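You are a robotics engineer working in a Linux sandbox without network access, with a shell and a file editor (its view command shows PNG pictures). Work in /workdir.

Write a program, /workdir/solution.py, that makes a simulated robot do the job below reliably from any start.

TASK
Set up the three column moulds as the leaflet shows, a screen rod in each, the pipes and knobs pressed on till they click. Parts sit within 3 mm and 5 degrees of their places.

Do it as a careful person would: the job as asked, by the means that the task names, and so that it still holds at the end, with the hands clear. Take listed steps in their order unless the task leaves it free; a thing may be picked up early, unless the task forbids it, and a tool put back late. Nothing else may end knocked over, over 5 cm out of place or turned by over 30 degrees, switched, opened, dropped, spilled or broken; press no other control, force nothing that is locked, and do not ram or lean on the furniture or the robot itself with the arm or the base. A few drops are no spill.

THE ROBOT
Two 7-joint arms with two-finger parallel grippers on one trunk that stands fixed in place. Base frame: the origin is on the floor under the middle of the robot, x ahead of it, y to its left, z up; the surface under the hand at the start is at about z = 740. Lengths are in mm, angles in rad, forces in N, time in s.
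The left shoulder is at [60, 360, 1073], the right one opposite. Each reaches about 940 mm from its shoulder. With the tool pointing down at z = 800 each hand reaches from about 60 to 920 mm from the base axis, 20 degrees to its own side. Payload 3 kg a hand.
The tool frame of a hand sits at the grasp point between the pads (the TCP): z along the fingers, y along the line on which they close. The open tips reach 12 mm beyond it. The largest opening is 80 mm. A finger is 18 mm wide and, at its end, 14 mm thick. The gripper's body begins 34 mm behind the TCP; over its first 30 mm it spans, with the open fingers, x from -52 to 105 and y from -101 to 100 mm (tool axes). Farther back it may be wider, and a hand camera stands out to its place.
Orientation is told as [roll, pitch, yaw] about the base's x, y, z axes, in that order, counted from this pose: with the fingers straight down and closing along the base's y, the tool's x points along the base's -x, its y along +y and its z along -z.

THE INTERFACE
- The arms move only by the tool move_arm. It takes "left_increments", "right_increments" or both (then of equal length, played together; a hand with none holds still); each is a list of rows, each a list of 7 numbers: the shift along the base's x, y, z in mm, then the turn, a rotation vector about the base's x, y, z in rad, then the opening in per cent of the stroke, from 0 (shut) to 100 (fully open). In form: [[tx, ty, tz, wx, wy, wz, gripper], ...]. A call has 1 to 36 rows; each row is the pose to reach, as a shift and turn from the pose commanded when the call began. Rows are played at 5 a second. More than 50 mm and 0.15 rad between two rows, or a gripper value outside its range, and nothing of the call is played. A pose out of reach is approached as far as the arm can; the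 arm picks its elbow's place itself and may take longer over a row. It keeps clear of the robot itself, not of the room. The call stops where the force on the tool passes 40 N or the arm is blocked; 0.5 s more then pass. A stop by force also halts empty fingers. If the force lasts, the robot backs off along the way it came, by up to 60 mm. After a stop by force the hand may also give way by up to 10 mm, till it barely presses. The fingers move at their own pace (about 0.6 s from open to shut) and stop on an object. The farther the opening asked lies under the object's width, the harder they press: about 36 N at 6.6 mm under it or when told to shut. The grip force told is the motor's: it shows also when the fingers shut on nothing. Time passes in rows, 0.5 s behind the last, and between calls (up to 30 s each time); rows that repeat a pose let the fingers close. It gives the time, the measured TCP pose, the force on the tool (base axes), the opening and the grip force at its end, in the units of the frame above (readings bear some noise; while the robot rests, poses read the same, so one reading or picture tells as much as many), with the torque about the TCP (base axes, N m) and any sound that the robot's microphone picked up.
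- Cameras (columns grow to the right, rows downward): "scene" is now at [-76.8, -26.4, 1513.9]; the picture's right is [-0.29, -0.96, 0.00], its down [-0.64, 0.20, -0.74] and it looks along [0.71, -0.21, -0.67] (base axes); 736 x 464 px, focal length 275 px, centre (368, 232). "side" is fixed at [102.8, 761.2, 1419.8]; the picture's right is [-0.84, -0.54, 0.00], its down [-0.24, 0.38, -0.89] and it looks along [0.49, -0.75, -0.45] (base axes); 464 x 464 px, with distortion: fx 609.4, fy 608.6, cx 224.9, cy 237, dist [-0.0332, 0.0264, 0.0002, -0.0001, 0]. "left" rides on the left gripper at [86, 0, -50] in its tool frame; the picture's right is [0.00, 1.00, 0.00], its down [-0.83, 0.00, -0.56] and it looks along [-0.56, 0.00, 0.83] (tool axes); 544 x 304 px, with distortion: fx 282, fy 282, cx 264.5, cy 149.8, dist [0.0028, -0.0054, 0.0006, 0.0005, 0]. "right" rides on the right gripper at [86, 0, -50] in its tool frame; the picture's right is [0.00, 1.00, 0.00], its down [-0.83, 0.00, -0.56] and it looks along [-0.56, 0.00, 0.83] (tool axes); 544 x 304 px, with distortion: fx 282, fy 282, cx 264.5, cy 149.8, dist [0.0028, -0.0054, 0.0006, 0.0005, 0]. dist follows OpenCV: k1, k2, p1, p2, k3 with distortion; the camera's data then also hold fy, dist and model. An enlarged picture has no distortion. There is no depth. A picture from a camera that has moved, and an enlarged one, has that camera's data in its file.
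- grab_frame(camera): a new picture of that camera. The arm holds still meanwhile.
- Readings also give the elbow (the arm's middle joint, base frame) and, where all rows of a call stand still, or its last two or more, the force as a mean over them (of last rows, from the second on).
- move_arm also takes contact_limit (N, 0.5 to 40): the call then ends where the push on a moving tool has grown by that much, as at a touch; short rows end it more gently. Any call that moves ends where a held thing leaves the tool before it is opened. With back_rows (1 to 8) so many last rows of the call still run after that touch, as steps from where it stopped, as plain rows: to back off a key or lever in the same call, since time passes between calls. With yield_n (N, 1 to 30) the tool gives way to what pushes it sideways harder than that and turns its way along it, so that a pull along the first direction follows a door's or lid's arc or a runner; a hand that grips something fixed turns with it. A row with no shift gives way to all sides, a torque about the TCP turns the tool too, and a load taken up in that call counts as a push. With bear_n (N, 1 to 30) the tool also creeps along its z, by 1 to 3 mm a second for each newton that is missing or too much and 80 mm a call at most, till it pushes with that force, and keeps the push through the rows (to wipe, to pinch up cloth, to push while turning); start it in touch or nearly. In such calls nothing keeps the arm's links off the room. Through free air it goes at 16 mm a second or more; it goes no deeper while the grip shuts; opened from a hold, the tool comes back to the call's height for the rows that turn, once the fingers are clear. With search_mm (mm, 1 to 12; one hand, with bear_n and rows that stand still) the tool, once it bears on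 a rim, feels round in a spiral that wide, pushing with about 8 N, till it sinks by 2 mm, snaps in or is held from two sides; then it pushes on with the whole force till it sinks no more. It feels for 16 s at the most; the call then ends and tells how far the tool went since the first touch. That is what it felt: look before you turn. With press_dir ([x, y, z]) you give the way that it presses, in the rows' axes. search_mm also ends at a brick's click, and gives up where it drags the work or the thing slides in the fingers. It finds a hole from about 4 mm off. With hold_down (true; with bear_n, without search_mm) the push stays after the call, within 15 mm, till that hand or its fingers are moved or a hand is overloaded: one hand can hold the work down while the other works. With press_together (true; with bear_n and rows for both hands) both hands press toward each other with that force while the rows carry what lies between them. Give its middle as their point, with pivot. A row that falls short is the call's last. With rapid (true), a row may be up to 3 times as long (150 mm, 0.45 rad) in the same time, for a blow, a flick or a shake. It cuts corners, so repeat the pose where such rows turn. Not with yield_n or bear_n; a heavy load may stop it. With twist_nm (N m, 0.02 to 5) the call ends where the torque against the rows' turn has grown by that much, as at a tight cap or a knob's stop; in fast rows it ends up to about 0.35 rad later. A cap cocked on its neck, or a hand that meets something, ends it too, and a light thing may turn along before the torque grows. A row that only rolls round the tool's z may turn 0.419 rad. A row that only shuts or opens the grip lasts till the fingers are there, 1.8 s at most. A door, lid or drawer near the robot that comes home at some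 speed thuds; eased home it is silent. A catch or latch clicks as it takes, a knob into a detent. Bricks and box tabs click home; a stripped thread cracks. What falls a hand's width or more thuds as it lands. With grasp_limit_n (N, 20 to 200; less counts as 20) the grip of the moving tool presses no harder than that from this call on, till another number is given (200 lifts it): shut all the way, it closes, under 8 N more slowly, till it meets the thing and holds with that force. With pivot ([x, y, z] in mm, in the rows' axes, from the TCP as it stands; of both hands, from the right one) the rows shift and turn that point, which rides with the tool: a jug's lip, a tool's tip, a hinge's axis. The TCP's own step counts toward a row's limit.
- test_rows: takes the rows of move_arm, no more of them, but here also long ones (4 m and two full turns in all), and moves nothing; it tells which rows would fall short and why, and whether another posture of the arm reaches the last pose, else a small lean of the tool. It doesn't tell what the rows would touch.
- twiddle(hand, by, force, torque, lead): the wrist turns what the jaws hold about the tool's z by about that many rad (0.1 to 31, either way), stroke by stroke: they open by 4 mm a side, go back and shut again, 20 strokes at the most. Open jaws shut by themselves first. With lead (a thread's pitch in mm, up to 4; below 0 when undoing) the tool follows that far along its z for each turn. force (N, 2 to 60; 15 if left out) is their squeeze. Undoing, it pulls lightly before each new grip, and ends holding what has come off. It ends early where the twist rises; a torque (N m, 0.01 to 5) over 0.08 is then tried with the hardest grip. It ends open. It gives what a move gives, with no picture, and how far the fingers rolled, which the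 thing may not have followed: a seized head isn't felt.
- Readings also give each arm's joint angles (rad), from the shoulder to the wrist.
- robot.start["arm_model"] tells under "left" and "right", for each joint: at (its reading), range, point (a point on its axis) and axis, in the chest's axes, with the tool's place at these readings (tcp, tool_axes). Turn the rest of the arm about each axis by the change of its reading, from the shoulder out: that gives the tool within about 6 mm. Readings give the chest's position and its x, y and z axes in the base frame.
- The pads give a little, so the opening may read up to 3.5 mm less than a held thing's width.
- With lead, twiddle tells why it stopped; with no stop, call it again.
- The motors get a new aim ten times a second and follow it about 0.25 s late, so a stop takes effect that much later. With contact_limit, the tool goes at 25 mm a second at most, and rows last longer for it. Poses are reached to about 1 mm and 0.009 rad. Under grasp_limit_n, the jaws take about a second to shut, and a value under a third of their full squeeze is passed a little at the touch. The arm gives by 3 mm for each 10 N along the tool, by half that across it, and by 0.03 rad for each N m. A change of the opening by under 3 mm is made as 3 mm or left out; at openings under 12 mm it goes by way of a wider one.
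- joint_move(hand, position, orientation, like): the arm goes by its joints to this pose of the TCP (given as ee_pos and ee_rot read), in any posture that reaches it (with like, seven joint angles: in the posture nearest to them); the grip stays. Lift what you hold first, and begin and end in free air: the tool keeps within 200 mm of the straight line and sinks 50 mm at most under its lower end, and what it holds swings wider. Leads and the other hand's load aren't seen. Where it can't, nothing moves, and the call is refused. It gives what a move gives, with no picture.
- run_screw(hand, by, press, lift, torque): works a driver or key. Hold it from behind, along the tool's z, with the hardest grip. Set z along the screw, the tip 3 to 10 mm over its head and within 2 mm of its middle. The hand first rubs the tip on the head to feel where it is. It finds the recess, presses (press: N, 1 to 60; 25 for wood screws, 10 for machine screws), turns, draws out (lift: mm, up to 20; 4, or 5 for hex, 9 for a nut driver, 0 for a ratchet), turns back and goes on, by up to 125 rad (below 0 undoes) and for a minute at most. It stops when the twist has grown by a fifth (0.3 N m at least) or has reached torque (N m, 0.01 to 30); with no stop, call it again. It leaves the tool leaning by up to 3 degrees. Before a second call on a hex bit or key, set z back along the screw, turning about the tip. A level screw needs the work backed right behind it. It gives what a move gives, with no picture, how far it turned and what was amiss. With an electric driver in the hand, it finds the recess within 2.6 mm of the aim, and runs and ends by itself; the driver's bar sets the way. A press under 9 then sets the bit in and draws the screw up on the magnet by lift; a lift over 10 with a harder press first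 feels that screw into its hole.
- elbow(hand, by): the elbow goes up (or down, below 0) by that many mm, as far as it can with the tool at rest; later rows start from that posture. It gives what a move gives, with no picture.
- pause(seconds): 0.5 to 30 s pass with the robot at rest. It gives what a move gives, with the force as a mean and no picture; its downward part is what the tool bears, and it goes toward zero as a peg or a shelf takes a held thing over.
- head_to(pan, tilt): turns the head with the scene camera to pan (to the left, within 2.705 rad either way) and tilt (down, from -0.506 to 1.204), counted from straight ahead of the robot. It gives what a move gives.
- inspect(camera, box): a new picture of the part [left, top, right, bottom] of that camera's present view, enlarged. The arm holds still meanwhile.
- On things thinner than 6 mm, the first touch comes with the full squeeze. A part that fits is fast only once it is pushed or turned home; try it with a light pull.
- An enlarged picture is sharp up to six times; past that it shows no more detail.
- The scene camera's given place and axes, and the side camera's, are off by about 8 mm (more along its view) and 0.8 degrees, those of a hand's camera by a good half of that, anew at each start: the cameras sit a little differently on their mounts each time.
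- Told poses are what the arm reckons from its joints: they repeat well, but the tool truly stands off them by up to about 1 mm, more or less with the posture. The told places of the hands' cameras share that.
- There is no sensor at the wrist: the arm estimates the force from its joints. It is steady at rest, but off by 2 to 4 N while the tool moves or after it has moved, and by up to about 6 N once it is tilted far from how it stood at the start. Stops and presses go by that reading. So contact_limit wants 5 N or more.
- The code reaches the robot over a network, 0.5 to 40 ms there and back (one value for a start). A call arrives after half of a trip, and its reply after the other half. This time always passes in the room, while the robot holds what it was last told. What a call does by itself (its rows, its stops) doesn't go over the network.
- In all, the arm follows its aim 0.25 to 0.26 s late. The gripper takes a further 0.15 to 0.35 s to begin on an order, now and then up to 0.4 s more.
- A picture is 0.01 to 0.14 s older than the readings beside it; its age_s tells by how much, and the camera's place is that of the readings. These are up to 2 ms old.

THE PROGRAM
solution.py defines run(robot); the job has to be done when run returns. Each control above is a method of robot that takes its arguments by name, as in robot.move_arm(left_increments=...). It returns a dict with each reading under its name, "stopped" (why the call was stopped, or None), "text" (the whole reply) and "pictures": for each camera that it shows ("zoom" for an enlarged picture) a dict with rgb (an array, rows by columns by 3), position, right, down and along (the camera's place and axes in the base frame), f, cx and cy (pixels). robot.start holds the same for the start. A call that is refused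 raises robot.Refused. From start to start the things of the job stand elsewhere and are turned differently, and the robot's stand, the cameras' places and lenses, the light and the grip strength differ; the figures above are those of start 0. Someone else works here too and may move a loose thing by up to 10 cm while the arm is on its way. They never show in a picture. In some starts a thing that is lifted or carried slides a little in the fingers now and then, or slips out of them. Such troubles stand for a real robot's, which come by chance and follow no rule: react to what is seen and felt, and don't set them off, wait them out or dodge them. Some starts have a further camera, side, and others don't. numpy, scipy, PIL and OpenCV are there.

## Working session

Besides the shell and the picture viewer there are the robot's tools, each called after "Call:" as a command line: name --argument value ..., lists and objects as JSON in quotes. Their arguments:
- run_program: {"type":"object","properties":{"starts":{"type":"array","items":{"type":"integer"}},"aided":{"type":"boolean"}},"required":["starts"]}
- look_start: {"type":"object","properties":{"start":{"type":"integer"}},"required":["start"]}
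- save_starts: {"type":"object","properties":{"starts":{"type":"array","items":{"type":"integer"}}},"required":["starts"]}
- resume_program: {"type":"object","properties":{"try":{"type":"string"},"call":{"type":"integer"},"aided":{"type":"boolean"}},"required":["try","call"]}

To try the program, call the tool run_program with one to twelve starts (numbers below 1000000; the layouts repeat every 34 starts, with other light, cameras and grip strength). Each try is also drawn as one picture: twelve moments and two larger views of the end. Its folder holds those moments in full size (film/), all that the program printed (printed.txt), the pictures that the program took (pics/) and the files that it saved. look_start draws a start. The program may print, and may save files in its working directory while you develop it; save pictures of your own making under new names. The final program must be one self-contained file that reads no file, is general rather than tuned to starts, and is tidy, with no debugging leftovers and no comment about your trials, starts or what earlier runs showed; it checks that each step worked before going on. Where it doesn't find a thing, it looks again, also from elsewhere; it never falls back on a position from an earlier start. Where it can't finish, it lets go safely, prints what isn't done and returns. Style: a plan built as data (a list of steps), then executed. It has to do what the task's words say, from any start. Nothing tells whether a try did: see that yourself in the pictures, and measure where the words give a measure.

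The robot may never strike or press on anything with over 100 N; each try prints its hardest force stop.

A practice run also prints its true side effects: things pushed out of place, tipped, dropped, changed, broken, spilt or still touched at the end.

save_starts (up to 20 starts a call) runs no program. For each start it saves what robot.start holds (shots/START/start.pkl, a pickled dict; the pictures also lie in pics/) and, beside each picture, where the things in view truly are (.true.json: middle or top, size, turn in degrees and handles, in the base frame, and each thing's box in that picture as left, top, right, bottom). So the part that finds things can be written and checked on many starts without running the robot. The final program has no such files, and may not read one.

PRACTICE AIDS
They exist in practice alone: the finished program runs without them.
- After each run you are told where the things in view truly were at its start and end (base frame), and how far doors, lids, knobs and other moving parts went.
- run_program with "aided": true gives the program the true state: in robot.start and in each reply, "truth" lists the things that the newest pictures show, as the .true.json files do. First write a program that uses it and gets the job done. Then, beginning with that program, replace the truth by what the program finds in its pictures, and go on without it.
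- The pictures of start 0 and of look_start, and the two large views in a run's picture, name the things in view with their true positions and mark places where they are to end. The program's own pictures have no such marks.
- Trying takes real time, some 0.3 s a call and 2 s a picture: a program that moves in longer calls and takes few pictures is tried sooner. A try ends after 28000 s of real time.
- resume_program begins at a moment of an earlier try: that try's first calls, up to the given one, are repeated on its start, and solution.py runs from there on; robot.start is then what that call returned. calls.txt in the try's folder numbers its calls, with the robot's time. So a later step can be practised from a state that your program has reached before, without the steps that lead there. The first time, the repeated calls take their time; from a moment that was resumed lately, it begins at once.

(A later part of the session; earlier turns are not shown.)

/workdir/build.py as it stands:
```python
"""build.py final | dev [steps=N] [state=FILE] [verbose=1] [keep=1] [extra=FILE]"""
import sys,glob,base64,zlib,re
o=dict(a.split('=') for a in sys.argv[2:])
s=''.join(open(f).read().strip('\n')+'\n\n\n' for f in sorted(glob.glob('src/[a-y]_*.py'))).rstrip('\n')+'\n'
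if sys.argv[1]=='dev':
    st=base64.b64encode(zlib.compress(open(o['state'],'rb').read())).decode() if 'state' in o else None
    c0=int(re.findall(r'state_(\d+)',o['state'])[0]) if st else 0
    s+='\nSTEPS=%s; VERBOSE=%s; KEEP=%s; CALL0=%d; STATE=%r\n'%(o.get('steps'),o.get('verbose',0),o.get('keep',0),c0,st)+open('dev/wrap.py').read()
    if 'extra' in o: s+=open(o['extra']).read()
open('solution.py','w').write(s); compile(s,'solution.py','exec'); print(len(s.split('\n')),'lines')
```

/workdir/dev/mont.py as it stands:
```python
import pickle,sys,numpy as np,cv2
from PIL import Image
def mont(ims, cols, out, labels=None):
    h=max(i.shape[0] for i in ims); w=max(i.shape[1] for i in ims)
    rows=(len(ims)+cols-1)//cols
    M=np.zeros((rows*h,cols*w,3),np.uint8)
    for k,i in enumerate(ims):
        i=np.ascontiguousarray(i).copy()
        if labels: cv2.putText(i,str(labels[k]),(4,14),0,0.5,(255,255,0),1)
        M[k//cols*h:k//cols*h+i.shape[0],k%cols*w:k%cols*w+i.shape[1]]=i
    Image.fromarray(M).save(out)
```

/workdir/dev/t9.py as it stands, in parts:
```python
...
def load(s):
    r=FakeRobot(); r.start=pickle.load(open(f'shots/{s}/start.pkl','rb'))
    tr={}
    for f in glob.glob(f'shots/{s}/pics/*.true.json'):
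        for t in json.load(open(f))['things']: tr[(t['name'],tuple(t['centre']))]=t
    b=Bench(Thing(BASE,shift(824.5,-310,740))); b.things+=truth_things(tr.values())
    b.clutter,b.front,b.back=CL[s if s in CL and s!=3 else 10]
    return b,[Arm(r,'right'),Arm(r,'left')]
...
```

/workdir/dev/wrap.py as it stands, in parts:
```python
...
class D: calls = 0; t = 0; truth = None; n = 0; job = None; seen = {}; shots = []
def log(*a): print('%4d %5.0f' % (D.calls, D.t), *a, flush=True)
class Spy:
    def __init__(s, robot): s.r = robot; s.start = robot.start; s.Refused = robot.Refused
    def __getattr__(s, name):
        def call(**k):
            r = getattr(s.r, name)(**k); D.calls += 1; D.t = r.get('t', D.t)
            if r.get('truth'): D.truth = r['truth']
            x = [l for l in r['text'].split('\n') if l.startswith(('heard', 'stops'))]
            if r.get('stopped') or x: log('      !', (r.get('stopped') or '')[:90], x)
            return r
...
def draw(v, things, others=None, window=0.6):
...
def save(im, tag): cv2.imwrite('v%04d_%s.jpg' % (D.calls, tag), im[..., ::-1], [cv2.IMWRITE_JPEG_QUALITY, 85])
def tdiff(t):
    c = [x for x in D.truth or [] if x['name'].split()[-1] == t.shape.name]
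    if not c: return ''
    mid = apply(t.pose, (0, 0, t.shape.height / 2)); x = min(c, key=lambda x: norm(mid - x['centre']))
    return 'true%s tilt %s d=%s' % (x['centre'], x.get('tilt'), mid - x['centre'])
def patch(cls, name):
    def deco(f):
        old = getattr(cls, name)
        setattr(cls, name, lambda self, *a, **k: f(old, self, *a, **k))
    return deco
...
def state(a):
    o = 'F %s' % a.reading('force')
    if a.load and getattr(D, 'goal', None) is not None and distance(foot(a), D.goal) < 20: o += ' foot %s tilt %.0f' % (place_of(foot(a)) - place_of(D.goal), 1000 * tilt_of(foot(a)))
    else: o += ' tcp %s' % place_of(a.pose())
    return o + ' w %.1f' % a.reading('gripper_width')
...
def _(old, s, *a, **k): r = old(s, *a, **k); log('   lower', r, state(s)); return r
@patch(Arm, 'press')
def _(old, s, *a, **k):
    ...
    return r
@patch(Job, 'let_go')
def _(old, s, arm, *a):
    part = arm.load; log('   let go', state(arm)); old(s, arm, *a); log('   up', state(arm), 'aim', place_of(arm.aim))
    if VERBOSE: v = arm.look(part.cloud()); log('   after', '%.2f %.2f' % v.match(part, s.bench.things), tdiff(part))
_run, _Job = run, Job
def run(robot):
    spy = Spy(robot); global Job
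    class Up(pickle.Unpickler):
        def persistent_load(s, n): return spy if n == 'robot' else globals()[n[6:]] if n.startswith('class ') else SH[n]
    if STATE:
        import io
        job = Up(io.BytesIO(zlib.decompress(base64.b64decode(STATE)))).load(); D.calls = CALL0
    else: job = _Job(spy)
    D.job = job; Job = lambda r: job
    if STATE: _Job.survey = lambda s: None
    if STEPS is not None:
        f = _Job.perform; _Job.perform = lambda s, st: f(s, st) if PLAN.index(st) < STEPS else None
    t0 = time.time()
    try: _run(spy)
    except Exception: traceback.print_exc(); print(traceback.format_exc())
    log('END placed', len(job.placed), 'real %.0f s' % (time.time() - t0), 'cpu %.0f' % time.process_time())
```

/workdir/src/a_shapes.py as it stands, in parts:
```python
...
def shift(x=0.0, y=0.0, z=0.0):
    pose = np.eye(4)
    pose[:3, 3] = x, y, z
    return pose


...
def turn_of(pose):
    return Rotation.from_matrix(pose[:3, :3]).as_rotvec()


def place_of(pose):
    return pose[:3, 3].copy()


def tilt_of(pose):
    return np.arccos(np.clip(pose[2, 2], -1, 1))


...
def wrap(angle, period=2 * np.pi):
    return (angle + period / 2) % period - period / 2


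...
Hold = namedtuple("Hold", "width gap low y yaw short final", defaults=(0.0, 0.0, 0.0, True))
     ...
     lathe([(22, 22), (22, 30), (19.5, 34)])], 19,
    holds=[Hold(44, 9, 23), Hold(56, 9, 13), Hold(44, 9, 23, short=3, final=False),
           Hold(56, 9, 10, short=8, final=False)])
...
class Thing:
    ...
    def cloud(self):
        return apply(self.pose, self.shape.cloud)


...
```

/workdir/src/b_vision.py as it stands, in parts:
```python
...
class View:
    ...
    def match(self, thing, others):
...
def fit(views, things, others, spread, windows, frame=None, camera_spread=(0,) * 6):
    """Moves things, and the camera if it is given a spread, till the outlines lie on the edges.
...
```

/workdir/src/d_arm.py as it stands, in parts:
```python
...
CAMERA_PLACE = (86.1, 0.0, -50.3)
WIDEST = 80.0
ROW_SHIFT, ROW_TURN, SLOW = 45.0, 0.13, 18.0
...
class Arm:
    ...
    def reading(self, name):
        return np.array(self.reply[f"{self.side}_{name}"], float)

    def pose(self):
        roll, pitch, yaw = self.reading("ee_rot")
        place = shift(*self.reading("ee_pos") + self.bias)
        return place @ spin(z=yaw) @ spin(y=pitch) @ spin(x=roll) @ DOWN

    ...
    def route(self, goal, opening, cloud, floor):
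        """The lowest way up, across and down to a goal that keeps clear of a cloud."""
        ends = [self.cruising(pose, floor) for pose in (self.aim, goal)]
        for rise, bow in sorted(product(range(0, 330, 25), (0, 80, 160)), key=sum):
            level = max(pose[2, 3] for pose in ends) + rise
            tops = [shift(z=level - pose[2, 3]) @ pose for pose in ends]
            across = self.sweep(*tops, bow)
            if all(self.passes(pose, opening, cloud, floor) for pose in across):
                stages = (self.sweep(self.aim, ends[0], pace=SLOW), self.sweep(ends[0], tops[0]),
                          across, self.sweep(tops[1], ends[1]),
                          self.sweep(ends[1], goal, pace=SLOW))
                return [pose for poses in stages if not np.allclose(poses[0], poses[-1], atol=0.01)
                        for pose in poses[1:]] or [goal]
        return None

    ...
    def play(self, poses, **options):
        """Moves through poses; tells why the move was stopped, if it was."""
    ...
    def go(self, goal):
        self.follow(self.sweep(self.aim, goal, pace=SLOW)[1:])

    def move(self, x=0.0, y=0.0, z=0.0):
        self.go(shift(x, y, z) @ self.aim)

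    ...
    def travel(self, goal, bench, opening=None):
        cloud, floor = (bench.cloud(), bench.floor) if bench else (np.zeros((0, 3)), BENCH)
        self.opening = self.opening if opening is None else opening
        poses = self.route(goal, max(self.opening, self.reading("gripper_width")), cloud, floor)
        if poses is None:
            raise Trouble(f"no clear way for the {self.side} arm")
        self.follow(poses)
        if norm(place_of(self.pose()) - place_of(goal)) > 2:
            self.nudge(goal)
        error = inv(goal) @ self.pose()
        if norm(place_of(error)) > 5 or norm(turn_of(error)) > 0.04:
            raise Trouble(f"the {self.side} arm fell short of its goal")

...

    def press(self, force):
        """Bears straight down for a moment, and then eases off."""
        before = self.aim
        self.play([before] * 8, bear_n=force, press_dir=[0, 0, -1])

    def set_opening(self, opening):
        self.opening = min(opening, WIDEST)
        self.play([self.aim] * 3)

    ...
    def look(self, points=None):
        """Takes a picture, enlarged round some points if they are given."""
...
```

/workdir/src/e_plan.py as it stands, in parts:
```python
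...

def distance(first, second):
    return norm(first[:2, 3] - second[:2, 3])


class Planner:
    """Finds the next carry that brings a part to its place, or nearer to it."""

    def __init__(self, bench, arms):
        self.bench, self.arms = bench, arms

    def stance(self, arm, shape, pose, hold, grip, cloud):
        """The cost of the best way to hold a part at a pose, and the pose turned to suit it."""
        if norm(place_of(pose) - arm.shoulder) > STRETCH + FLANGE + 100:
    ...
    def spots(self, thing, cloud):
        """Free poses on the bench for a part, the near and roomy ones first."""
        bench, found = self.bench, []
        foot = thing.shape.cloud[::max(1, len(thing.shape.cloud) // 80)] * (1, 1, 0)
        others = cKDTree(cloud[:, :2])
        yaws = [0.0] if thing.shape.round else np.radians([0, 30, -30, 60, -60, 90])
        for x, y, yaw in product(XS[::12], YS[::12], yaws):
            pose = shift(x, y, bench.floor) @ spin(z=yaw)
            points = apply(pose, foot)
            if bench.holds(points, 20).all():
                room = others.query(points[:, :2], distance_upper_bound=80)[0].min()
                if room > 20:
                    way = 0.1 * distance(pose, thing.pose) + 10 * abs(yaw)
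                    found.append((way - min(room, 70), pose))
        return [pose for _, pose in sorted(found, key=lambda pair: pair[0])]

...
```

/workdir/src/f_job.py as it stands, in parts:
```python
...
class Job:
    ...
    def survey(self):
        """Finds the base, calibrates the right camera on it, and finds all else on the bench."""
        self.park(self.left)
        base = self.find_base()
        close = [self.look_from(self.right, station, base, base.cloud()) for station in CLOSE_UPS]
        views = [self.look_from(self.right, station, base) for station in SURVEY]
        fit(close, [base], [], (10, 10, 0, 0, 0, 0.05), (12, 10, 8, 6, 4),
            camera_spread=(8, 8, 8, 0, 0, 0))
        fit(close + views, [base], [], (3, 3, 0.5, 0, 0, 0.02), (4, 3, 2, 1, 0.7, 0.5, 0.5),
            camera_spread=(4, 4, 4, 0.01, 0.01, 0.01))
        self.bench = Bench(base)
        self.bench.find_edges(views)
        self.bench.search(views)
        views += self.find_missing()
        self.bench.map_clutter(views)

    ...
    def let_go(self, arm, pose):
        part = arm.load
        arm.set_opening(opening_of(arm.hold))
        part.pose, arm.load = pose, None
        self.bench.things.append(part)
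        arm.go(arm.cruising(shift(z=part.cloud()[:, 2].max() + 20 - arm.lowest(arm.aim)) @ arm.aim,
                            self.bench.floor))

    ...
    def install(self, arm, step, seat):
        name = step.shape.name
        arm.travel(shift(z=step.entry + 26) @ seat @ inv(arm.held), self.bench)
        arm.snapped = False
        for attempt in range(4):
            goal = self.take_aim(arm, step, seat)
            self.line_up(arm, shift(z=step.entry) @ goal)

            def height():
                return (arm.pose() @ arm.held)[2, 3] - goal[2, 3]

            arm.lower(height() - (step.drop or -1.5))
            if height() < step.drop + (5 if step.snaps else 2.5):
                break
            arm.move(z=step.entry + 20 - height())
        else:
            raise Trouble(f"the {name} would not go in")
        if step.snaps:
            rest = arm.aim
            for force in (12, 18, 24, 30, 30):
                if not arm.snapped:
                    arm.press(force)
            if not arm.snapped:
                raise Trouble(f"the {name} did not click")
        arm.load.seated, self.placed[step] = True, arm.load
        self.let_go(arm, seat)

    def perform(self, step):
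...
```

```bash
cd /workdir; sed -n '70,73p;88,90p' runs/009_start0/calls.txt | cut -c1-330; python - <<'EOF'
import pickle,glob,json
for s in range(20):
    st=pickle.load(open(f'shots/{s}/start.pkl','rb')); z=set()
    for f in glob.glob(f'shots/{s}/pics/*.true.json'):
        for t in json.load(open(f))['things']: z.add(t['foot_top_z'][0])
    print(s,st['chest position'],z,end=' | ')
EOF
python - <<'EOF'
import sys; sys.path.insert(0,'/workdir/dev')
from mont import mont
import cv2
fs=['v0032_aim','v0050_aim','v0142_aim','v0066_sight']
mont([cv2.resize(cv2.imread(f'/workdir/runs/009_start0/{f}.jpg')[...,::-1],None,fx=.7,fy=.7,interpolation=cv2.INTER_AREA) for f in fs],2,'/workdir/pics/m.png',fs)
EOF
```

```text
70 121.7 s move_arm
71 123.2 s move_arm
72 124.7 s move_arm
73 131.9 s move_arm
88 158.6 s move_arm
89 160.1 s move_arm
90 161.7 s move_arm
0 [-0.0, -0.0, 1072.9] {740.0} | 1 [0.1, 0.0, 1073.0] {740.0} | 2 [0.1, 0.0, 1073.0] {740.0} | 3 [-0.1, 0.0, 1073.1] {740.0} | 4 [-0.1, 0.1, 1072.8] {740.0} | 5 [-0.0, 0.2, 1073.1] {740.0} | 6 [0.1, -0.0, 1073.1] {740.0} | 7 [0.1, 0.1, 1072.9] {740.0} | 8 [-0.0, -0.0, 1072.9] {740.0} | 9 [0.0, -0.0, 1073.1] {740.0} | 10 [0.0, -0.1, 1073.3] {740.0} | 11 [-0.1, 0.2, 1073.1] {740.0} | 12 [0.1, -0.1, 1073.0] {740.0} | 13 [-0.1, -0.1, 1073.1] {740.0} | 14 [-0.1, -0.1, 1072.9] {740.0} | 15 [0.1, -0.1, 1072.9] {740.0} | 16 [-0.1, 0.1, 1073.1] {740.0} | 17 [-0.2, -0.0, 1072.9] {740.0} | 18 [-0.0, 0.2, 1072.9] {740.0} | 19 [0.0, -0.1, 1073.1] {740.0} | 
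```

View /workdir/pics/m.png

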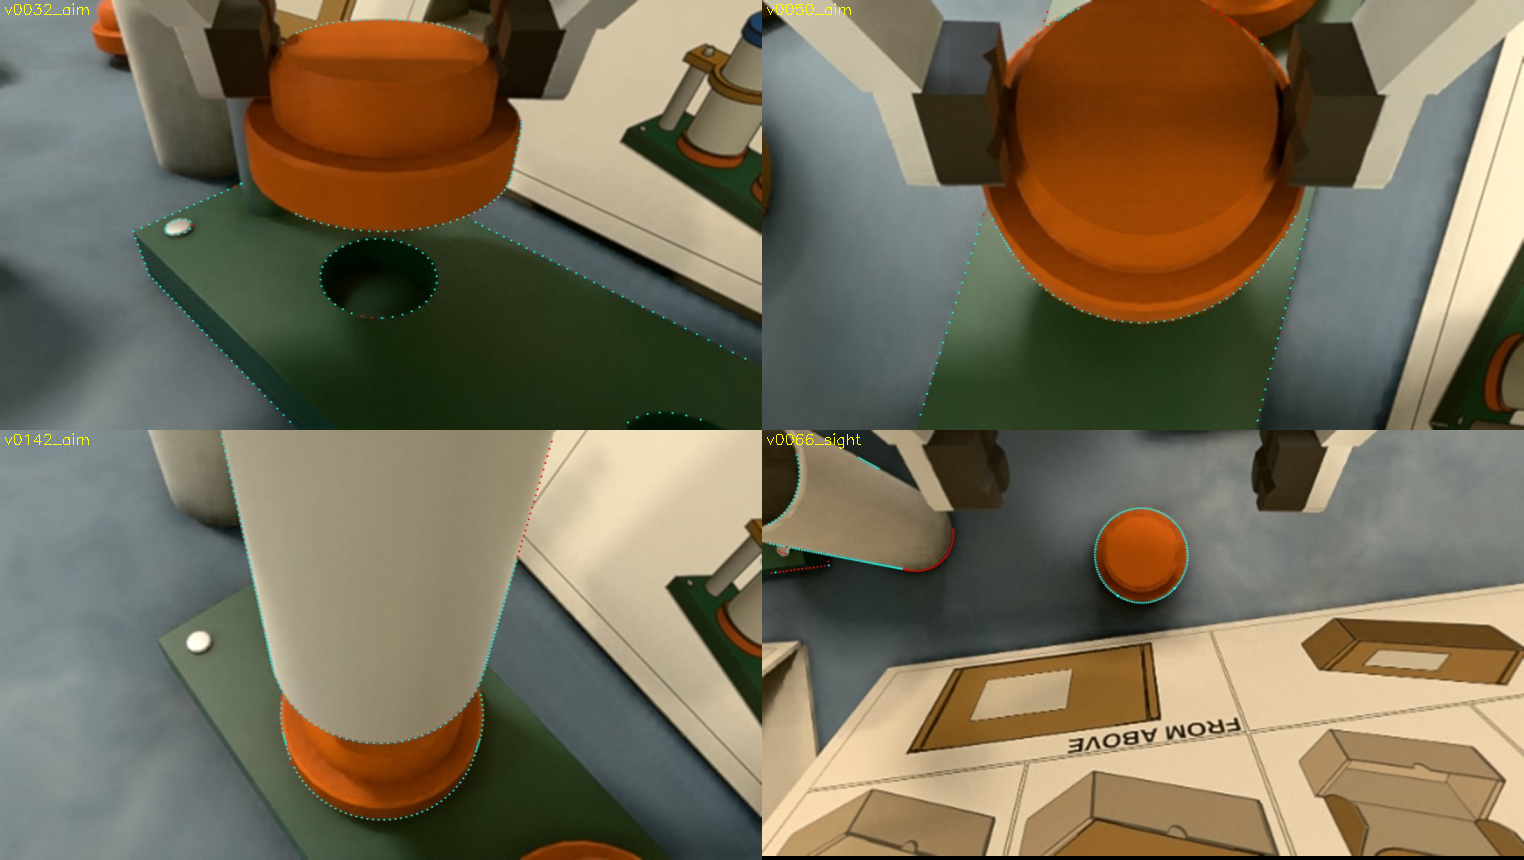

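```bash
cd /workdir; ls runs/009_start0/pics | grep png | head -30 | tr '\n' ' '; python - <<'EOF'
import sys,glob; sys.path.insert(0,'/workdir/dev')
from mont import mont
import cv2
fs=['runs/008_start0/pics/146_zoom.png']+[glob.glob(f'runs/009_start0/pics/{n}_*.png')[0] for n in ('020','118')]
ims=[cv2.imread(f)[...,::-1] for f in fs]
ims[1]=cv2.rotate(ims[1],cv2.ROTATE_180); ims[2]=cv2.rotate(ims[2],cv2.ROTATE_180)
ims[0]=cv2.resize(ims[0],None,fx=304/ims[0].shape[0],fy=304/ims[0].shape[0])
mont(ims,2,'/workdir/pics/m.png')
EOF
```

```text
000_left.png 000_right.png 000_scene.png 000_side.png 003_right.png 006_zoom.png 008_zoom.png 011_zoom.png 013_zoom.png 016_right.png 018_right.png 020_right.png 023_right.png 025_right.png 027_right.png 030_right.png 032_right.png 039_zoom.png 049_zoom.png 052_right.png 054_right.png 061_zoom.png 071_zoom.png 075_left.png 077_left.png 080_left.png 082_left.png 092_right.png 094_right.png 097_right.png Traceback (most recent call last):
  File "<stdin>", line 4, in <module>
IndexError: list index out of range
```

View /workdir/pics/m.png

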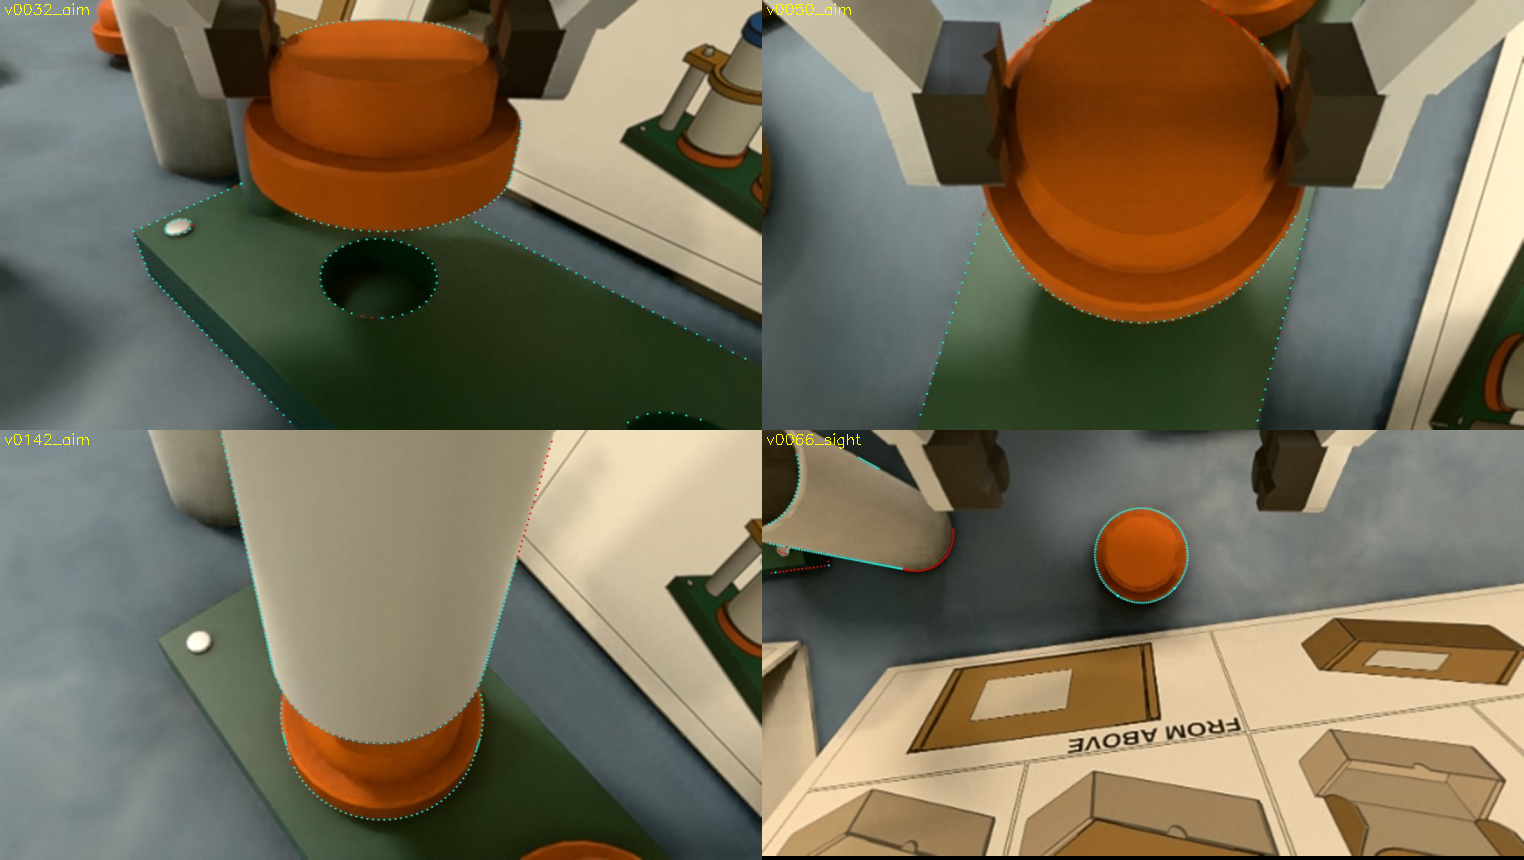

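```bash
cd /workdir; python - <<'EOF'
import sys,glob; sys.path.insert(0,'/workdir/dev')
from mont import mont
import cv2
fs=['runs/008_start0/pics/146_zoom.png','runs/009_start0/pics/030_right.png']
ims=[cv2.imread(f)[...,::-1] for f in fs]
ims[1]=cv2.rotate(ims[1],cv2.ROTATE_180)
ims[0]=cv2.resize(ims[0],None,fx=304/ims[0].shape[0],fy=304/ims[0].shape[0])
mont(ims,2,'/workdir/pics/m2.png')
EOF
```

```text
(no output)
```

View /workdir/pics/m2.png

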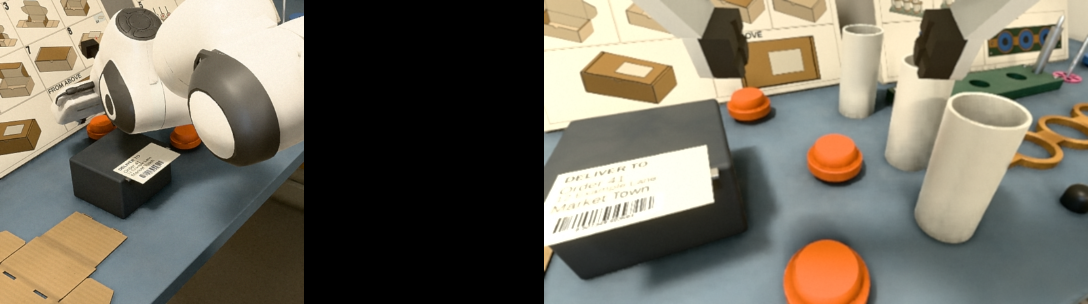

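```bash
cd /workdir; python - <<'EOF'
def sub(p,*pairs):
    s=open(p).read()
    for a,b in pairs:
        assert a in s,(p,a); s=s.replace(a,b)
    open(p,'w').write(s)
open('dev/ed.py','w').write('''def sub(p,*pairs):
    s=open(p).read()
    for a,b in pairs:
        assert a in s,(p,a); s=s.replace(a,b)
    open(p,'w').write(s)
def cut(p,a,b,new):
    s=open(p).read(); i=s.index(a); j=s.index(b,i+1) if b else len(s)
    open(p,'w').write(s[:i]+new+s[j:])
''')
exec(open('dev/ed.py').read())
sub('src/a_shapes.py',("Hold(44, 9, 23), Hold(56, 9, 13), Hold(44, 9, 23, short=3","Hold(44, 9, 24), Hold(56, 9, 13), Hold(44, 9, 24, short=2"))
sub('src/d_arm.py',("""            level = max(pose[2, 3] for pose in ends) + rise
            tops = [shift(z=level - pose[2, 3]) @ pose for pose in ends]""","""            level = min(pose[2, 3] for pose in ends) + rise
            tops = [shift(z=max(level - pose[2, 3], 0)) @ pose for pose in ends]"""),
("""        poses = self.route(goal, max(""","""        if distance(self.aim, self.pose()) > 3 or abs(self.aim[2, 3] - self.pose()[2, 3]) > 3:
            self.aim = self.pose()
        poses = self.route(goal, max("""))
cut('src/d_arm.py',"    def press(self","    def set_opening",'''    def press(self):
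        """Pushes straight down, a little harder each time, till something snaps; then eases off."""
        rest = self.aim
        for depth in np.arange(4, 45, 4):
            if self.snapped or self.reading("force")[2] > HARDEST_PRESS:
                break
            if self.play([shift(z=-depth + 2) @ rest, shift(z=-depth) @ rest]):
                break
        self.go(shift(z=self.pose()[2, 3] - self.aim[2, 3] - 1) @ self.aim)

''')
sub('src/d_arm.py',("WIDEST = 80.0","WIDEST, HARDEST_PRESS = 80.0, 33.0"))
cut('src/e_plan.py',"def distance(","class Planner","")
sub('src/a_shapes.py',("def tilt_of(","def distance(first, second):\n    return norm(first[:2, 3] - second[:2, 3])\n\n\ndef tilt_of("))
sub('src/e_plan.py',("others = cKDTree(cloud[:, :2])","others, clutter = cKDTree(cloud[:, :2]), cKDTree(bench.clutter[:, :2])"),
("""                room = others.query(points[:, :2], distance_upper_bound=80)[0].min()
""","""                room = min(tree.query(points[:, :2], distance_upper_bound=110)[0].min() - margin
                           for tree, margin in ((others, 0), (clutter, 25)))
"""))
sub('src/f_job.py',("(3, 3, 0.5, 0, 0, 0.02)","(3, 3, 0, 0, 0, 0.02)"),
("""            rest = arm.aim
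            for force in (12, 18, 24, 30, 30):
                if not arm.snapped:
                    arm.press(force)
""","""            arm.press()
"""),
("""        arm.load.seated, self.placed[step] = True, arm.load
        self.let_go(arm, seat)
""","""            arm.move(*(place_of(goal) - place_of(arm.pose() @ arm.held))[:2])
        part = arm.load
        self.let_go(arm, seat)
        self.check_seat(arm, part, seat)
        part.seated, self.placed[step] = True, part

    def check_seat(self, arm, part, seat):
        view, trial = arm.look(part.cloud()), Thing(part.shape, seat)
        others = [thing for thing in self.bench.things if thing is not part]
        fit([view], [trial], others, (1.5, 1.5, 1, 0.02, 0.02, 0.01), (3, 2, 1.2, 0.7, 0.5))
        return trial, view.match(trial, others)
"""))
cut('dev/wrap.py',"@patch(Arm, 'press')","@patch(Job, 'let_go')",'''@patch(Arm, 'play')
def _(old, s, poses, **k):
    r = old(s, poses, **k)
    if getattr(D, 'pressing', 0): D.fs.append(round(float(s.reading('force')[2])))
    return r
@patch(Arm, 'press')
def _(old, s, *a, **k):
    D.pressing, D.fs = 1, []; r = old(s, *a, **k); D.pressing = 0; log('   press', D.fs, s.snapped, state(s)); return r
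@patch(Arm, 'grips')
def _(old, s, hold):
    r = old(s, hold)
    if not r: log('   NOGRIP', state(s))
    return r
@patch(Job, 'check_seat')
def _(old, s, arm, part, seat):
    t, m = r = old(s, arm, part, seat)
    log('   seat', place_of(t.pose) - place_of(seat), (turn_of(t.pose @ inv(seat)) * 1000).round(), '%.2f %.2f' % m, tdiff(t))
    save(draw(D.view, [t], [o for o in s.bench.things if o is not part]), 'seat'); return r
''')
sub('dev/wrap.py',("; log('   up', state(arm), 'aim', place_of(arm.aim))",""),("""    if VERBOSE: v = arm.look(part.cloud()); log('   after', '%.2f %.2f' % v.match(part, s.bench.things), tdiff(part))
""",""),("def log(*a): print('%4d %5.0f' % (D.calls, D.t), *a, flush=True)","""def log(*a):
    with open('log.txt', 'a') as h: print('%4d %5.0f' % (D.calls, D.t), *a, file=h)
_print = print
def print(*a, **k):
    if 'file' not in k: log('PRINT', *a)
    _print(*a, **k)"""),("except Exception: traceback.print_exc(); print(traceback.format_exc())","except Exception: print(traceback.format_exc())"),
("    log('END placed'","    print('END placed'"),
("            if r.get('stopped') or x: log(","            if (r.get('stopped') and 'by as much' not in r['stopped']) or x: log("))
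EOF
python build.py dev keep=1
```

```text
1445 lines
```

Call:
run_program --starts '[0,1,2,3]' --aided true

```text
start 0: the program ran to its end; ended at 373 s after 248 calls; force stops 0; side effects: column lid0 is still touched; picture: runs/010_start0/film.png
truly, at the start (base frame, mm): foot bung middle [619.0, 35.0, 757.0], turned -112.0 degrees; flower screen rod middle [631.0, -514.0, 811.0], turned -110.0 degrees; guide lid middle [641.0, -611.0, 750.0], turned -61.0 degrees; foot bung middle [737.0, -23.0, 757.0], turned -91.0 degrees; flower screen rod middle [727.0, -518.0, 811.0], turned -84.0 degrees; guide lid middle [754.0, -614.0, 750.0], turned -88.0 degrees; foot bung middle [885.0, 38.0, 757.0], turned -83.0 degrees; flower screen rod middle [814.0, -512.0, 811.0], turned -106.0 degrees; guide lid middle [830.0, -626.0, 750.0], turned -91.0 degrees; pipe yoke middle [692.0, -325.0, 745.0], turned -85.0 degrees; mould pipe middle [641.0, -87.0, 795.0], turned 27.0 degrees; pull knob middle [608.0, -211.0, 751.0], turned 18.0 degrees; mould pipe middle [727.0, -110.0, 795.0], turned 2.0 degrees; pull knob middle [598.0, -280.0, 751.0], turned -6.0 degrees; mould pipe middle [847.0, -107.0, 795.0], turned 19.0 degrees; pull knob middle [612.0, -373.0, 751.0], turned -5.0 degrees
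truly, at the end (base frame, mm): foot bung middle [825.0, -231.0, 765.0], turned -44.0 degrees; flower screen rod middle [824.0, -231.0, 853.0], turned -88.0 degrees; guide lid middle [496.0, -480.0, 1065.0], turned -39.0 degrees; foot bung middle [825.0, -309.0, 765.0], turned -84.0 degrees; flower screen rod middle [825.0, -309.0, 853.0], turned -62.0 degrees; guide lid middle [754.0, -614.0, 750.0], turned -88.0 degrees; foot bung middle [824.0, -390.0, 765.0], turned -101.0 degrees; flower screen rod middle [824.0, -390.0, 853.0], turned -61.0 degrees; guide lid middle [830.0, -626.0, 750.0], turned -91.0 degrees; pipe yoke middle [825.0, -309.0, 835.0], turned 90.0 degrees; mould pipe middle [825.0, -309.0, 825.0], turned 60.0 degrees; pull knob middle [608.0, -211.0, 751.0], turned 18.0 degrees; mould pipe middle [825.0, -231.0, 825.0], turned 38.0 degrees; pull knob middle [598.0, -280.0, 751.0], turned -6.0 degrees; mould pipe middle [824.0, -390.0, 825.0], turned 32.0 degrees; pull knob middle [612.0, -373.0, 751.0], turned -5.0 degrees
Trying again, as a part is not where it was.
Trying again, as the lid does not show between the fingers.
Giving up, as the lid does not show between the fingers.
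END placed 10 real 722 s cpu 36

start 1: the program ran to its end; ended at 148 s after 86 calls; force stops 0; side effects: column bung2 is still touched; picture: runs/010_start1/film.png
truly, at the start (base frame, mm): foot bung middle [652.0, 20.0, 757.0], turned -95.0 degrees; flower screen rod middle [612.0, -464.0, 811.0], turned -124.0 degrees; guide lid middle [657.0, -616.0, 750.0], turned -98.0 degrees; foot bung middle [734.0, 3.0, 757.0], turned -91.0 degrees; flower screen rod middle [745.0, -499.0, 811.0], turned -100.0 degrees; guide lid middle [748.0, -595.0, 750.0], turned -79.0 degrees; foot bung middle [884.0, 32.0, 757.0], turned -92.0 degrees; flower screen rod middle [834.0, -482.0, 811.0], turned -116.0 degrees; guide lid middle [838.0, -606.0, 750.0], turned -85.0 degrees; pipe yoke middle [706.0, -311.0, 745.0], turned -84.0 degrees; mould pipe middle [609.0, -144.0, 795.0], turned -30.0 degrees; pull knob middle [593.0, -253.0, 751.0], turned -7.0 degrees; mould pipe middle [735.0, -116.0, 795.0], turned -6.0 degrees; pull knob middle [612.0, -328.0, 751.0], turned 10.0 degrees; mould pipe middle [849.0, -65.0, 795.0], turned -3.0 degrees; pull knob middle [623.0, -397.0, 751.0], turned 8.0 degrees
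truly, at the end (base frame, mm): foot bung middle [826.0, -230.0, 765.0], turned -82.0 degrees; flower screen rod middle [612.0, -464.0, 811.0], turned -124.0 degrees; guide lid middle [657.0, -616.0, 750.0], turned -98.0 degrees; foot bung middle [826.0, -310.0, 765.0], turned 54.0 degrees; flower screen rod middle [745.0, -499.0, 811.0], turned -100.0 degrees; guide lid middle [748.0, -595.0, 750.0], turned -79.0 degrees; foot bung middle [463.0, 430.0, 1083.0], turned 95.0 degrees; flower screen rod middle [834.0, -482.0, 811.0], turned -116.0 degrees; guide lid middle [838.0, -606.0, 750.0], turned -85.0 degrees; pipe yoke middle [706.0, -311.0, 745.0], turned -84.0 degrees; mould pipe middle [609.0, -144.0, 795.0], turned -30.0 degrees; pull knob middle [593.0, -253.0, 751.0], turned -7.0 degrees; mould pipe middle [735.0, -116.0, 795.0], turned -6.0 degrees; pull knob middle [612.0, -328.0, 751.0], turned 10.0 degrees; mould pipe middle [600.0, -64.0, 795.0], turned -40.0 degrees; pull knob middle [623.0, -397.0, 751.0], turned 8.0 degrees
Trying again, as no clear way for the left arm.
Giving up, as no clear way for the left arm.
END placed 2 real 266 s cpu 22

start 2: the program ran to its end; ended at 104 s after 66 calls; force stops 0; side effects: none; picture: runs/010_start2/film.png
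truly, at the start (base frame, mm): foot bung middle [643.0, -3.0, 757.0], turned -66.0 degrees; flower screen rod middle [650.0, -484.0, 811.0], turned -107.0 degrees; guide lid middle [644.0, -663.0, 750.0], turned -102.0 degrees; foot bung middle [733.0, 26.0, 757.0], turned -101.0 degrees; flower screen rod middle [706.0, -553.0, 811.0], turned -104.0 degrees; guide lid middle [744.0, -631.0, 750.0], turned -82.0 degrees; foot bung middle [839.0, -3.0, 757.0], turned -105.0 degrees; flower screen rod middle [829.0, -488.0, 811.0], turned -106.0 degrees; guide lid middle [823.0, -586.0, 750.0], turned -93.0 degrees; pipe yoke middle [733.0, -341.0, 745.0], turned -88.0 degrees; mould pipe middle [611.0, -170.0, 795.0], turned 4.0 degrees; pull knob middle [702.0, -169.0, 751.0], turned -16.0 degrees; mould pipe middle [754.0, -95.0, 795.0], turned 24.0 degrees; pull knob middle [612.0, -284.0, 751.0], turned -11.0 degrees; mould pipe middle [861.0, -137.0, 795.0], turned -14.0 degrees; pull knob middle [586.0, -373.0, 751.0], turned 9.0 degrees
truly, at the end (base frame, mm): foot bung middle [826.0, -230.0, 765.0], turned -52.0 degrees; flower screen rod middle [650.0, -484.0, 811.0], turned -107.0 degrees; guide lid middle [644.0, -663.0, 750.0], turned -102.0 degrees; foot bung middle [826.0, -309.0, 765.0], turned -130.0 degrees; flower screen rod middle [706.0, -553.0, 811.0], turned -104.0 degrees; guide lid middle [744.0, -631.0, 750.0], turned -82.0 degrees; foot bung middle [836.0, -97.0, 768.0], turned -163.0 degrees; flower screen rod middle [829.0, -488.0, 811.0], turned -106.0 degrees; guide lid middle [823.0, -586.0, 750.0], turned -93.0 degrees; pipe yoke middle [733.0, -341.0, 745.0], turned -88.0 degrees; mould pipe middle [611.0, -170.0, 795.0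], turned 4.0 degrees; pull knob middle [702.0, -169.0, 751.0], turned -16.0 degrees; mould pipe middle [754.0, -95.0, 795.0], turned 24.0 degrees; pull knob middle [612.0, -284.0, 751.0], turned -11.0 degrees; mould pipe middle [863.0, -137.0, 795.0], turned -13.0 degrees; pull knob middle [586.0, -373.0, 751.0], turned 9.0 degrees
Trying again, as the bung left the fingers.
Giving up, as the bung left the fingers.
Traceback (most recent call last):
  File "solution.py", line 1442, in run
    try: _run(spy)
         ~~~~^^^^^
  File "solution.py", line 1296, in run
    job.park(arm)
    ~~~~~~~~^^^^^
  File "solution.py", line 1075, in park
    arm.travel(goal, self.bench)
    ~~~~~~~~~~^^^^^^^^^^^^^^^^^^
  File "solution.py", line 815, in travel
    self.follow(poses)
    ~~~~~~~~~~~^^^^^^^
  File "solution.py", line 791, in follow
    self.check_load()
    ~~~~~~~~~~~~~~~^^
  File "solution.py", line 787, in check_load
    raise Trouble(f"the {self.load.shape.name} left the fingers")
<run_path>.Trouble: the bung left the fingers

END placed 2 real 183 s cpu 18

start 3: the program ran to its end; ended at 372 s after 251 calls; force stops 0; side effects: column lid1 is still touched; picture: runs/010_start3/film.png
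truly, at the start (base frame, mm): foot bung middle [621.0, 18.0, 757.0], turned -122.0 degrees; flower screen rod middle [639.0, -537.0, 811.0], turned -75.0 degrees; guide lid middle [637.0, -656.0, 750.0], turned -93.0 degrees; foot bung middle [731.0, -13.0, 757.0], turned -92.0 degrees; flower screen rod middle [635.0, -460.0, 811.0], turned -82.0 degrees; guide lid middle [726.0, -616.0, 750.0], turned -77.0 degrees; foot bung middle [859.0, -7.0, 757.0], turned -108.0 degrees; flower screen rod middle [807.0, -536.0, 811.0], turned -116.0 degrees; guide lid middle [825.0, -623.0, 750.0], turned -81.0 degrees; pipe yoke middle [736.0, -308.0, 745.0], turned -89.0 degrees; mould pipe middle [627.0, -83.0, 795.0], turned -9.0 degrees; pull knob middle [670.0, -193.0, 751.0], turned -5.0 degrees; mould pipe middle [737.0, -108.0, 795.0], turned 27.0 degrees; pull knob middle [591.0, -214.0, 751.0], turned -3.0 degrees; mould pipe middle [840.0, -121.0, 795.0], turned 5.0 degrees; pull knob middle [639.0, -369.0, 751.0], turned -23.0 degrees
truly, at the end (base frame, mm): foot bung middle [825.0, -231.0, 765.0], turned -138.0 degrees; flower screen rod middle [824.0, -310.0, 853.0], turned -23.0 degrees; guide lid middle [637.0, -656.0, 750.0], turned -93.0 degrees; foot bung middle [824.0, -310.0, 765.0], turned -114.0 degrees; flower screen rod middle [824.0, -389.0, 853.0], turned -75.0 degrees; guide lid middle [496.0, -480.0, 1064.0], turned -52.0 degrees; foot bung middle [824.0, -390.0, 765.0], turned -136.0 degrees; flower screen rod middle [824.0, -231.0, 853.0], turned -72.0 degrees; guide lid middle [825.0, -623.0, 750.0], turned -81.0 degrees; pipe yoke middle [824.0, -310.0, 835.0], turned 90.0 degrees; mould pipe middle [825.0, -231.0, 825.0], turned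 17.0 degrees; pull knob middle [670.0, -193.0, 751.0], turned -5.0 degrees; mould pipe middle [824.0, -310.0, 825.0], turned 81.0 degrees; pull knob middle [591.0, -214.0, 751.0], turned -3.0 degrees; mould pipe middle [824.0, -390.0, 825.0], turned 13.0 degrees; pull knob middle [639.0, -369.0, 751.0], turned -23.0 degrees
Trying again, as the lid does not show between the fingers.
Giving up, as the lid does not show between the fingers.
END placed 10 real 715 s cpu 28
```

```bash
cd /workdir; grep -n "STEP 3" -A200 runs/010_start0/log.txt | grep -v "sight\|held\|let go\|lower True F.*tcp" | cut -d- -f2- | cut -c1-135; echo; tail -22 runs/010_start1/log.txt | cut -c1-150; echo; tail -20 runs/010_start2/log.txt | head -8| cut -c1-150
```

```text
56: 106   174 == STEP 3 pipe 80.0
 106   174 fetch right pipe [ 726.79 -109.36] lean 0.00 hold 50 0.0 final cost 2
 115   188    inhand [-0.27 -0.27  0.99] [-6.  8. -4.] 0.34 1.00 true[824.0, -229.0, 863.0] tilt 0 d=[-0.37 -0.33  0.29]
 115   188    aim [ 0.76 -0.15  0.08] ['0.57 0.99']
 119   191    lined F [ 0.5 -1.1 -0.1] foot [ 0.01 -0.18 14.81] tilt 4 w 49.6
 121   194    lower True F [ 0.2 -0.5  5.3] foot [-0.21 -0.23  1.91] tilt 2 w 49.6
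 124   196       !  ['heard: snap']
 125   197    press [11, 18, 22, 3] True F [1.2 1.  2.7] foot [0.43 0.73 0.72] tilt 8 w 49.6
 129   201    seat [-0.54 -0.87  0.44] [ 2.  1. -1.] 0.90 0.89 true[824.0, -231.0, 825.0] tilt 0 d=[-0.35  0.06  0.44]
 129   201 == STEP 4 pipe 0.0
 129   201 fetch right pipe [640.16 -87.06] lean 0.00 hold 50 0.0 final cost 2
 138   215    inhand [ 0.42 -0.62  1.74] [-6.  1. -6.] 0.36 0.99 true[825.0, -309.0, 863.0] tilt 0 d=[-0.96 -0.51  1.54]
 138   215    aim [1.   0.44 0.09] ['0.57 0.97']
 142   218    lined F [ 1.   0.8 -0.1] foot [ 0.3  -0.56 14.76] tilt 3 w 48.5
 144   220    lower True F [0.  0.2 5.5] foot [-0.07 -0.37  2.36] tilt 3 w 48.5
 147   223       !  ['heard: snap']
 148   224    press [11, 19, 25, 4] True F [0.1 0.2 3.6] foot [-0.01 -0.2   1.26] tilt 2 w 48.5
 152   228    seat [0.65 0.03 0.38] [-1.  2. -1.] 0.85 0.89 true[826.0, -309.0, 825.0] tilt 0 d=[-1.08 -0.9   0.38]
 152   228 == STEP 5 pipe -80.0
 152   228 fetch right pipe [ 846.32 -106.97] lean 0.17 hold 50 0.0 final cost 15
 161   241    inhand [-0.14 -0.17  1.3 ] [-2.  1. -3.] 0.29 0.93 true[824.0, -389.0, 862.0] tilt 0 d=[-0.76 -0.91  1.9 ]
 161   241    aim [0.16 0.08 0.1 ] ['0.52 0.99']
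 165   244    lined F [ 0.7 -1.8  0.9] foot [-0.26  0.54 14.6 ] tilt 9 w 49.2
 167   247    lower True F [ 0.2 -0.6  7. ] foot [ 0.45 -0.06  2.6 ] tilt 7 w 49.2
 170   249       !  ['heard: snap']
 171   250    press [13, 20, 23, 3] True F [1.7 0.8 2.7] foot [0.98 0.61 1.41] tilt 14 w 49.2
 175   254    seat [-0.88 -0.24  0.44] [ 4.  1. -1.] 0.74 0.84 true[824.0, -390.0, 825.0] tilt 0 d=[-0.71 -0.44  0.44]
 175   254 == STEP 6 yoke 0
 175   254 fetch right yoke [ 691.84 -325.47] lean 0.00 hold 66 0.0 final cost 94
 185   273    inhand [ 0.65 -0.11  0.68] [-1. -2.  2.] 0.35 0.99 true[825.0, -309.0, 911.0] tilt 0 d=[-0.62 -0.06  0.38]
 185   273    aim [ 0.33 -0.08  0.23] ['0.23 1.00', '0.38 0.45', '0.36 0.66']
 189   276    lined F [ 1.9 -0.5  1.4] foot [ 0.19  0.48 52.85] tilt 1 w 63.6
 190   279    lower True F [ 0.4  1.3 -0.2] foot [0.46 0.68 4.75] tilt 2 w 63.6
 193   282    seat [0.81 0.91 0.09] [-1. -6. -3.] 0.12 0.97 true[825.0, -309.0, 835.0] tilt 0 d=[-0.06 -0.04  0.09]
 193   282 == STEP 7 rod 80.0
 193   282 fetch right rod [ 629.94 -515.22] lean 0.00 hold 6 0.0 final cost 19
 200   296    inhand [-0.84 -0.08  0.45] [-1. 12.  1.] 1.00 0.99 true[824.0, -230.0, 976.0] tilt 0 d=[-0.03 -0.34  0.55]
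 200   296    aim [-0.71 -0.82  0.07] ['0.41 0.99']
 204   301    lined F [ 2.7  0.8 -0.2] foot [ -0.6    0.14 101.29] tilt 7 w 5.2
 205   306    lower False F [-1.   0.6  1.9] foot [ 0.   -0.16  0.49] tilt 7 w 5.2
 208   309    seat [-0.15 -0.6  -0.03] [ 5. -4.  0.] 0.00 0.00 true[824.0, -231.0, 853.0] tilt 0 d=[-0.25  0.06 -0.03]
 208   309 == STEP 8 rod 0.0
 208   309 fetch right rod [ 728.06 -518.11] lean 0.00 hold 6 0.0 final cost 20
 215   320    inhand [-0.63 -0.37  0.25] [-3.  9.  1.] 1.00 0.97 true[824.0, -309.0, 976.0] tilt 0 d=[-0.3  -0.22  0.74]
 215   320    aim [-0.   -0.11  0.18] ['0.40 0.98']
 219   324    lined F [ 1.1 -0.3  0.5] foot [ -0.06   0.41 101.36] tilt 2 w 5.2
 220   329    lower True F [0.5 1.4 3.7] foot [-0.6   0.28  0.16] tilt 4 w 5.2
 223   332    seat [-0.16  0.3   0.09] [-2. -2.  0.] 0.00 0.00 true[825.0, -309.0, 853.0] tilt 0 d=[-1.15 -0.53  0.09]
 223   332 == STEP 9 rod -80.0
 223   332 fetch right rod [ 815.21 -512.15] lean 0.00 hold 6 0.0 final cost 21
 230   344    inhand [-0.13 -0.08  0.5 ] [-1. 13.  2.] 1.00 0.98 true[825.0, -388.0, 977.0] tilt 0 d=[-0.3  -0.83 -0.1 ]
 230   344    aim [-1.13 -0.35  0.15] ['0.40 1.00']
 234   348    lined F [ 0.1 -1.1  1.1] foot [  0.05   0.16 100.86] tilt 2 w 5.2
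 235   352    lower True F [0.1 0.5 5.1] foot [ 0.32 -0.46  0.36] tilt 5 w 5.2
 238   355    seat [-0.3  -0.27 -0.01] [ 4. -6.  0.] 0.00 0.00 true[824.0, -390.0, 853.0] tilt 0 d=[-0.61 -0.52 -0.01]
 238   355 == STEP 10 lid 80.0
 238   355 fetch right lid [ 640.64 -608.6 ] lean 0.32 hold 56 0.0 final cost 32
 247   370 PRINT Trying again, as the lid does not show between the fingers.
 247   370 PRINT Giving up, as the lid does not show between the fingers.
 248   373 PRINT END placed 10 real 722 s cpu 36

  54    84    lined F [ 0.3 -2.4  0.4] foot [-0.44  0.08 12.98] tilt 3 w 42.7
  55    85    lower True F [-0.3  0.1  4.1] foot [ 0.71  0.46 -0.01] tilt 5 w 42.7
  55    85    let go F [-0.3  0.1  4.1] foot [ 0.71  0.46 -0.01] tilt 5 w 42.7
  58    89    seat [ 0.26 -0.27  0.3 ] [ 2.  0. -0.] 1.00 1.00 true[826.0, -310.0, 765.0] tilt 0 d=[0.14 0.17 0.3 ]
  58    89 == STEP 2 bung -80.0
  58    89 fetch right pipe [850.5  -65.15] lean 0.32 hold 50 0.0 [600. -64.] cost 183
  60    95    sight [-0.28  0.59] 0.84 1.00 true[849.0, -65.0, 795.0] tilt 0 d=[1.22 0.44 0.  ]
  62    97    sight [ 0.1  -0.22] 0.86 0.99 true[849.0, -65.0, 795.0] tilt 0 d=[1.32 0.22 0.  ]
  64   100    lower True F [ 0.6 -3.   0. ] tcp [850.5 -64.3 838. ] w 67.7
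  65   101    held [ 0.02 -0.47 -0.13] [-5. -1.  1.] w 49.7 grip 26.9
  67   106    inhand [-0.09  0.58  1.66] [-0.  3. -0.] 0.37 1.00 true[599.0, -63.0, 830.0] tilt 1 d=[ 0.64 -0.02  1.26]
  70   110    lower False F [ 0.  -2.   1.3] tcp [600.6 -64.4 837.8] w 49.7
  70   110    let go F [ 0.  -2.   1.3] tcp [600.6 -64.4 837.8] w 49.7
  72   114 fetch left bung [885.52  33.55] lean 0.67 hold 44 0.0 [696. -40.] cost 168
  77   127 left cam [ 0.36 -1.49  9.  ] [ 4. -5.  4.]
  79   132    sight [-2.17 -0.9 ] 1.00 1.00 true[884.0, 32.0, 757.0] tilt 0 d=[-0.65  0.65  0.  ]
  81   134    sight [-0.42  0.26] 0.96 0.99 true[884.0, 32.0, 757.0] tilt 0 d=[-1.07  0.91  0.  ]
  83   137    lower True F [-0.9 -0.5  1.3] tcp [882.9  32.9 778.3] w 61.9
  84   139    held [ 0.39 -0.28 -0.32] [-5.  1. -5.] w 42.7 grip 26.7
  84   139 PRINT Trying again, as no clear way for the left arm.
  84   139 PRINT Giving up, as no clear way for the left arm.
  86   148 PRINT END placed 2 real 266 s cpu 22

  File "solution.py", line 1442, in run
    try: _run(spy)
         ~~~~^^^^^
  File "solution.py", line 1296, in run
    job.park(arm)
    ~~~~~~~~^^^^^
  File "solution.py", line 1075, in park
    arm.travel(goal, self.bench)
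```

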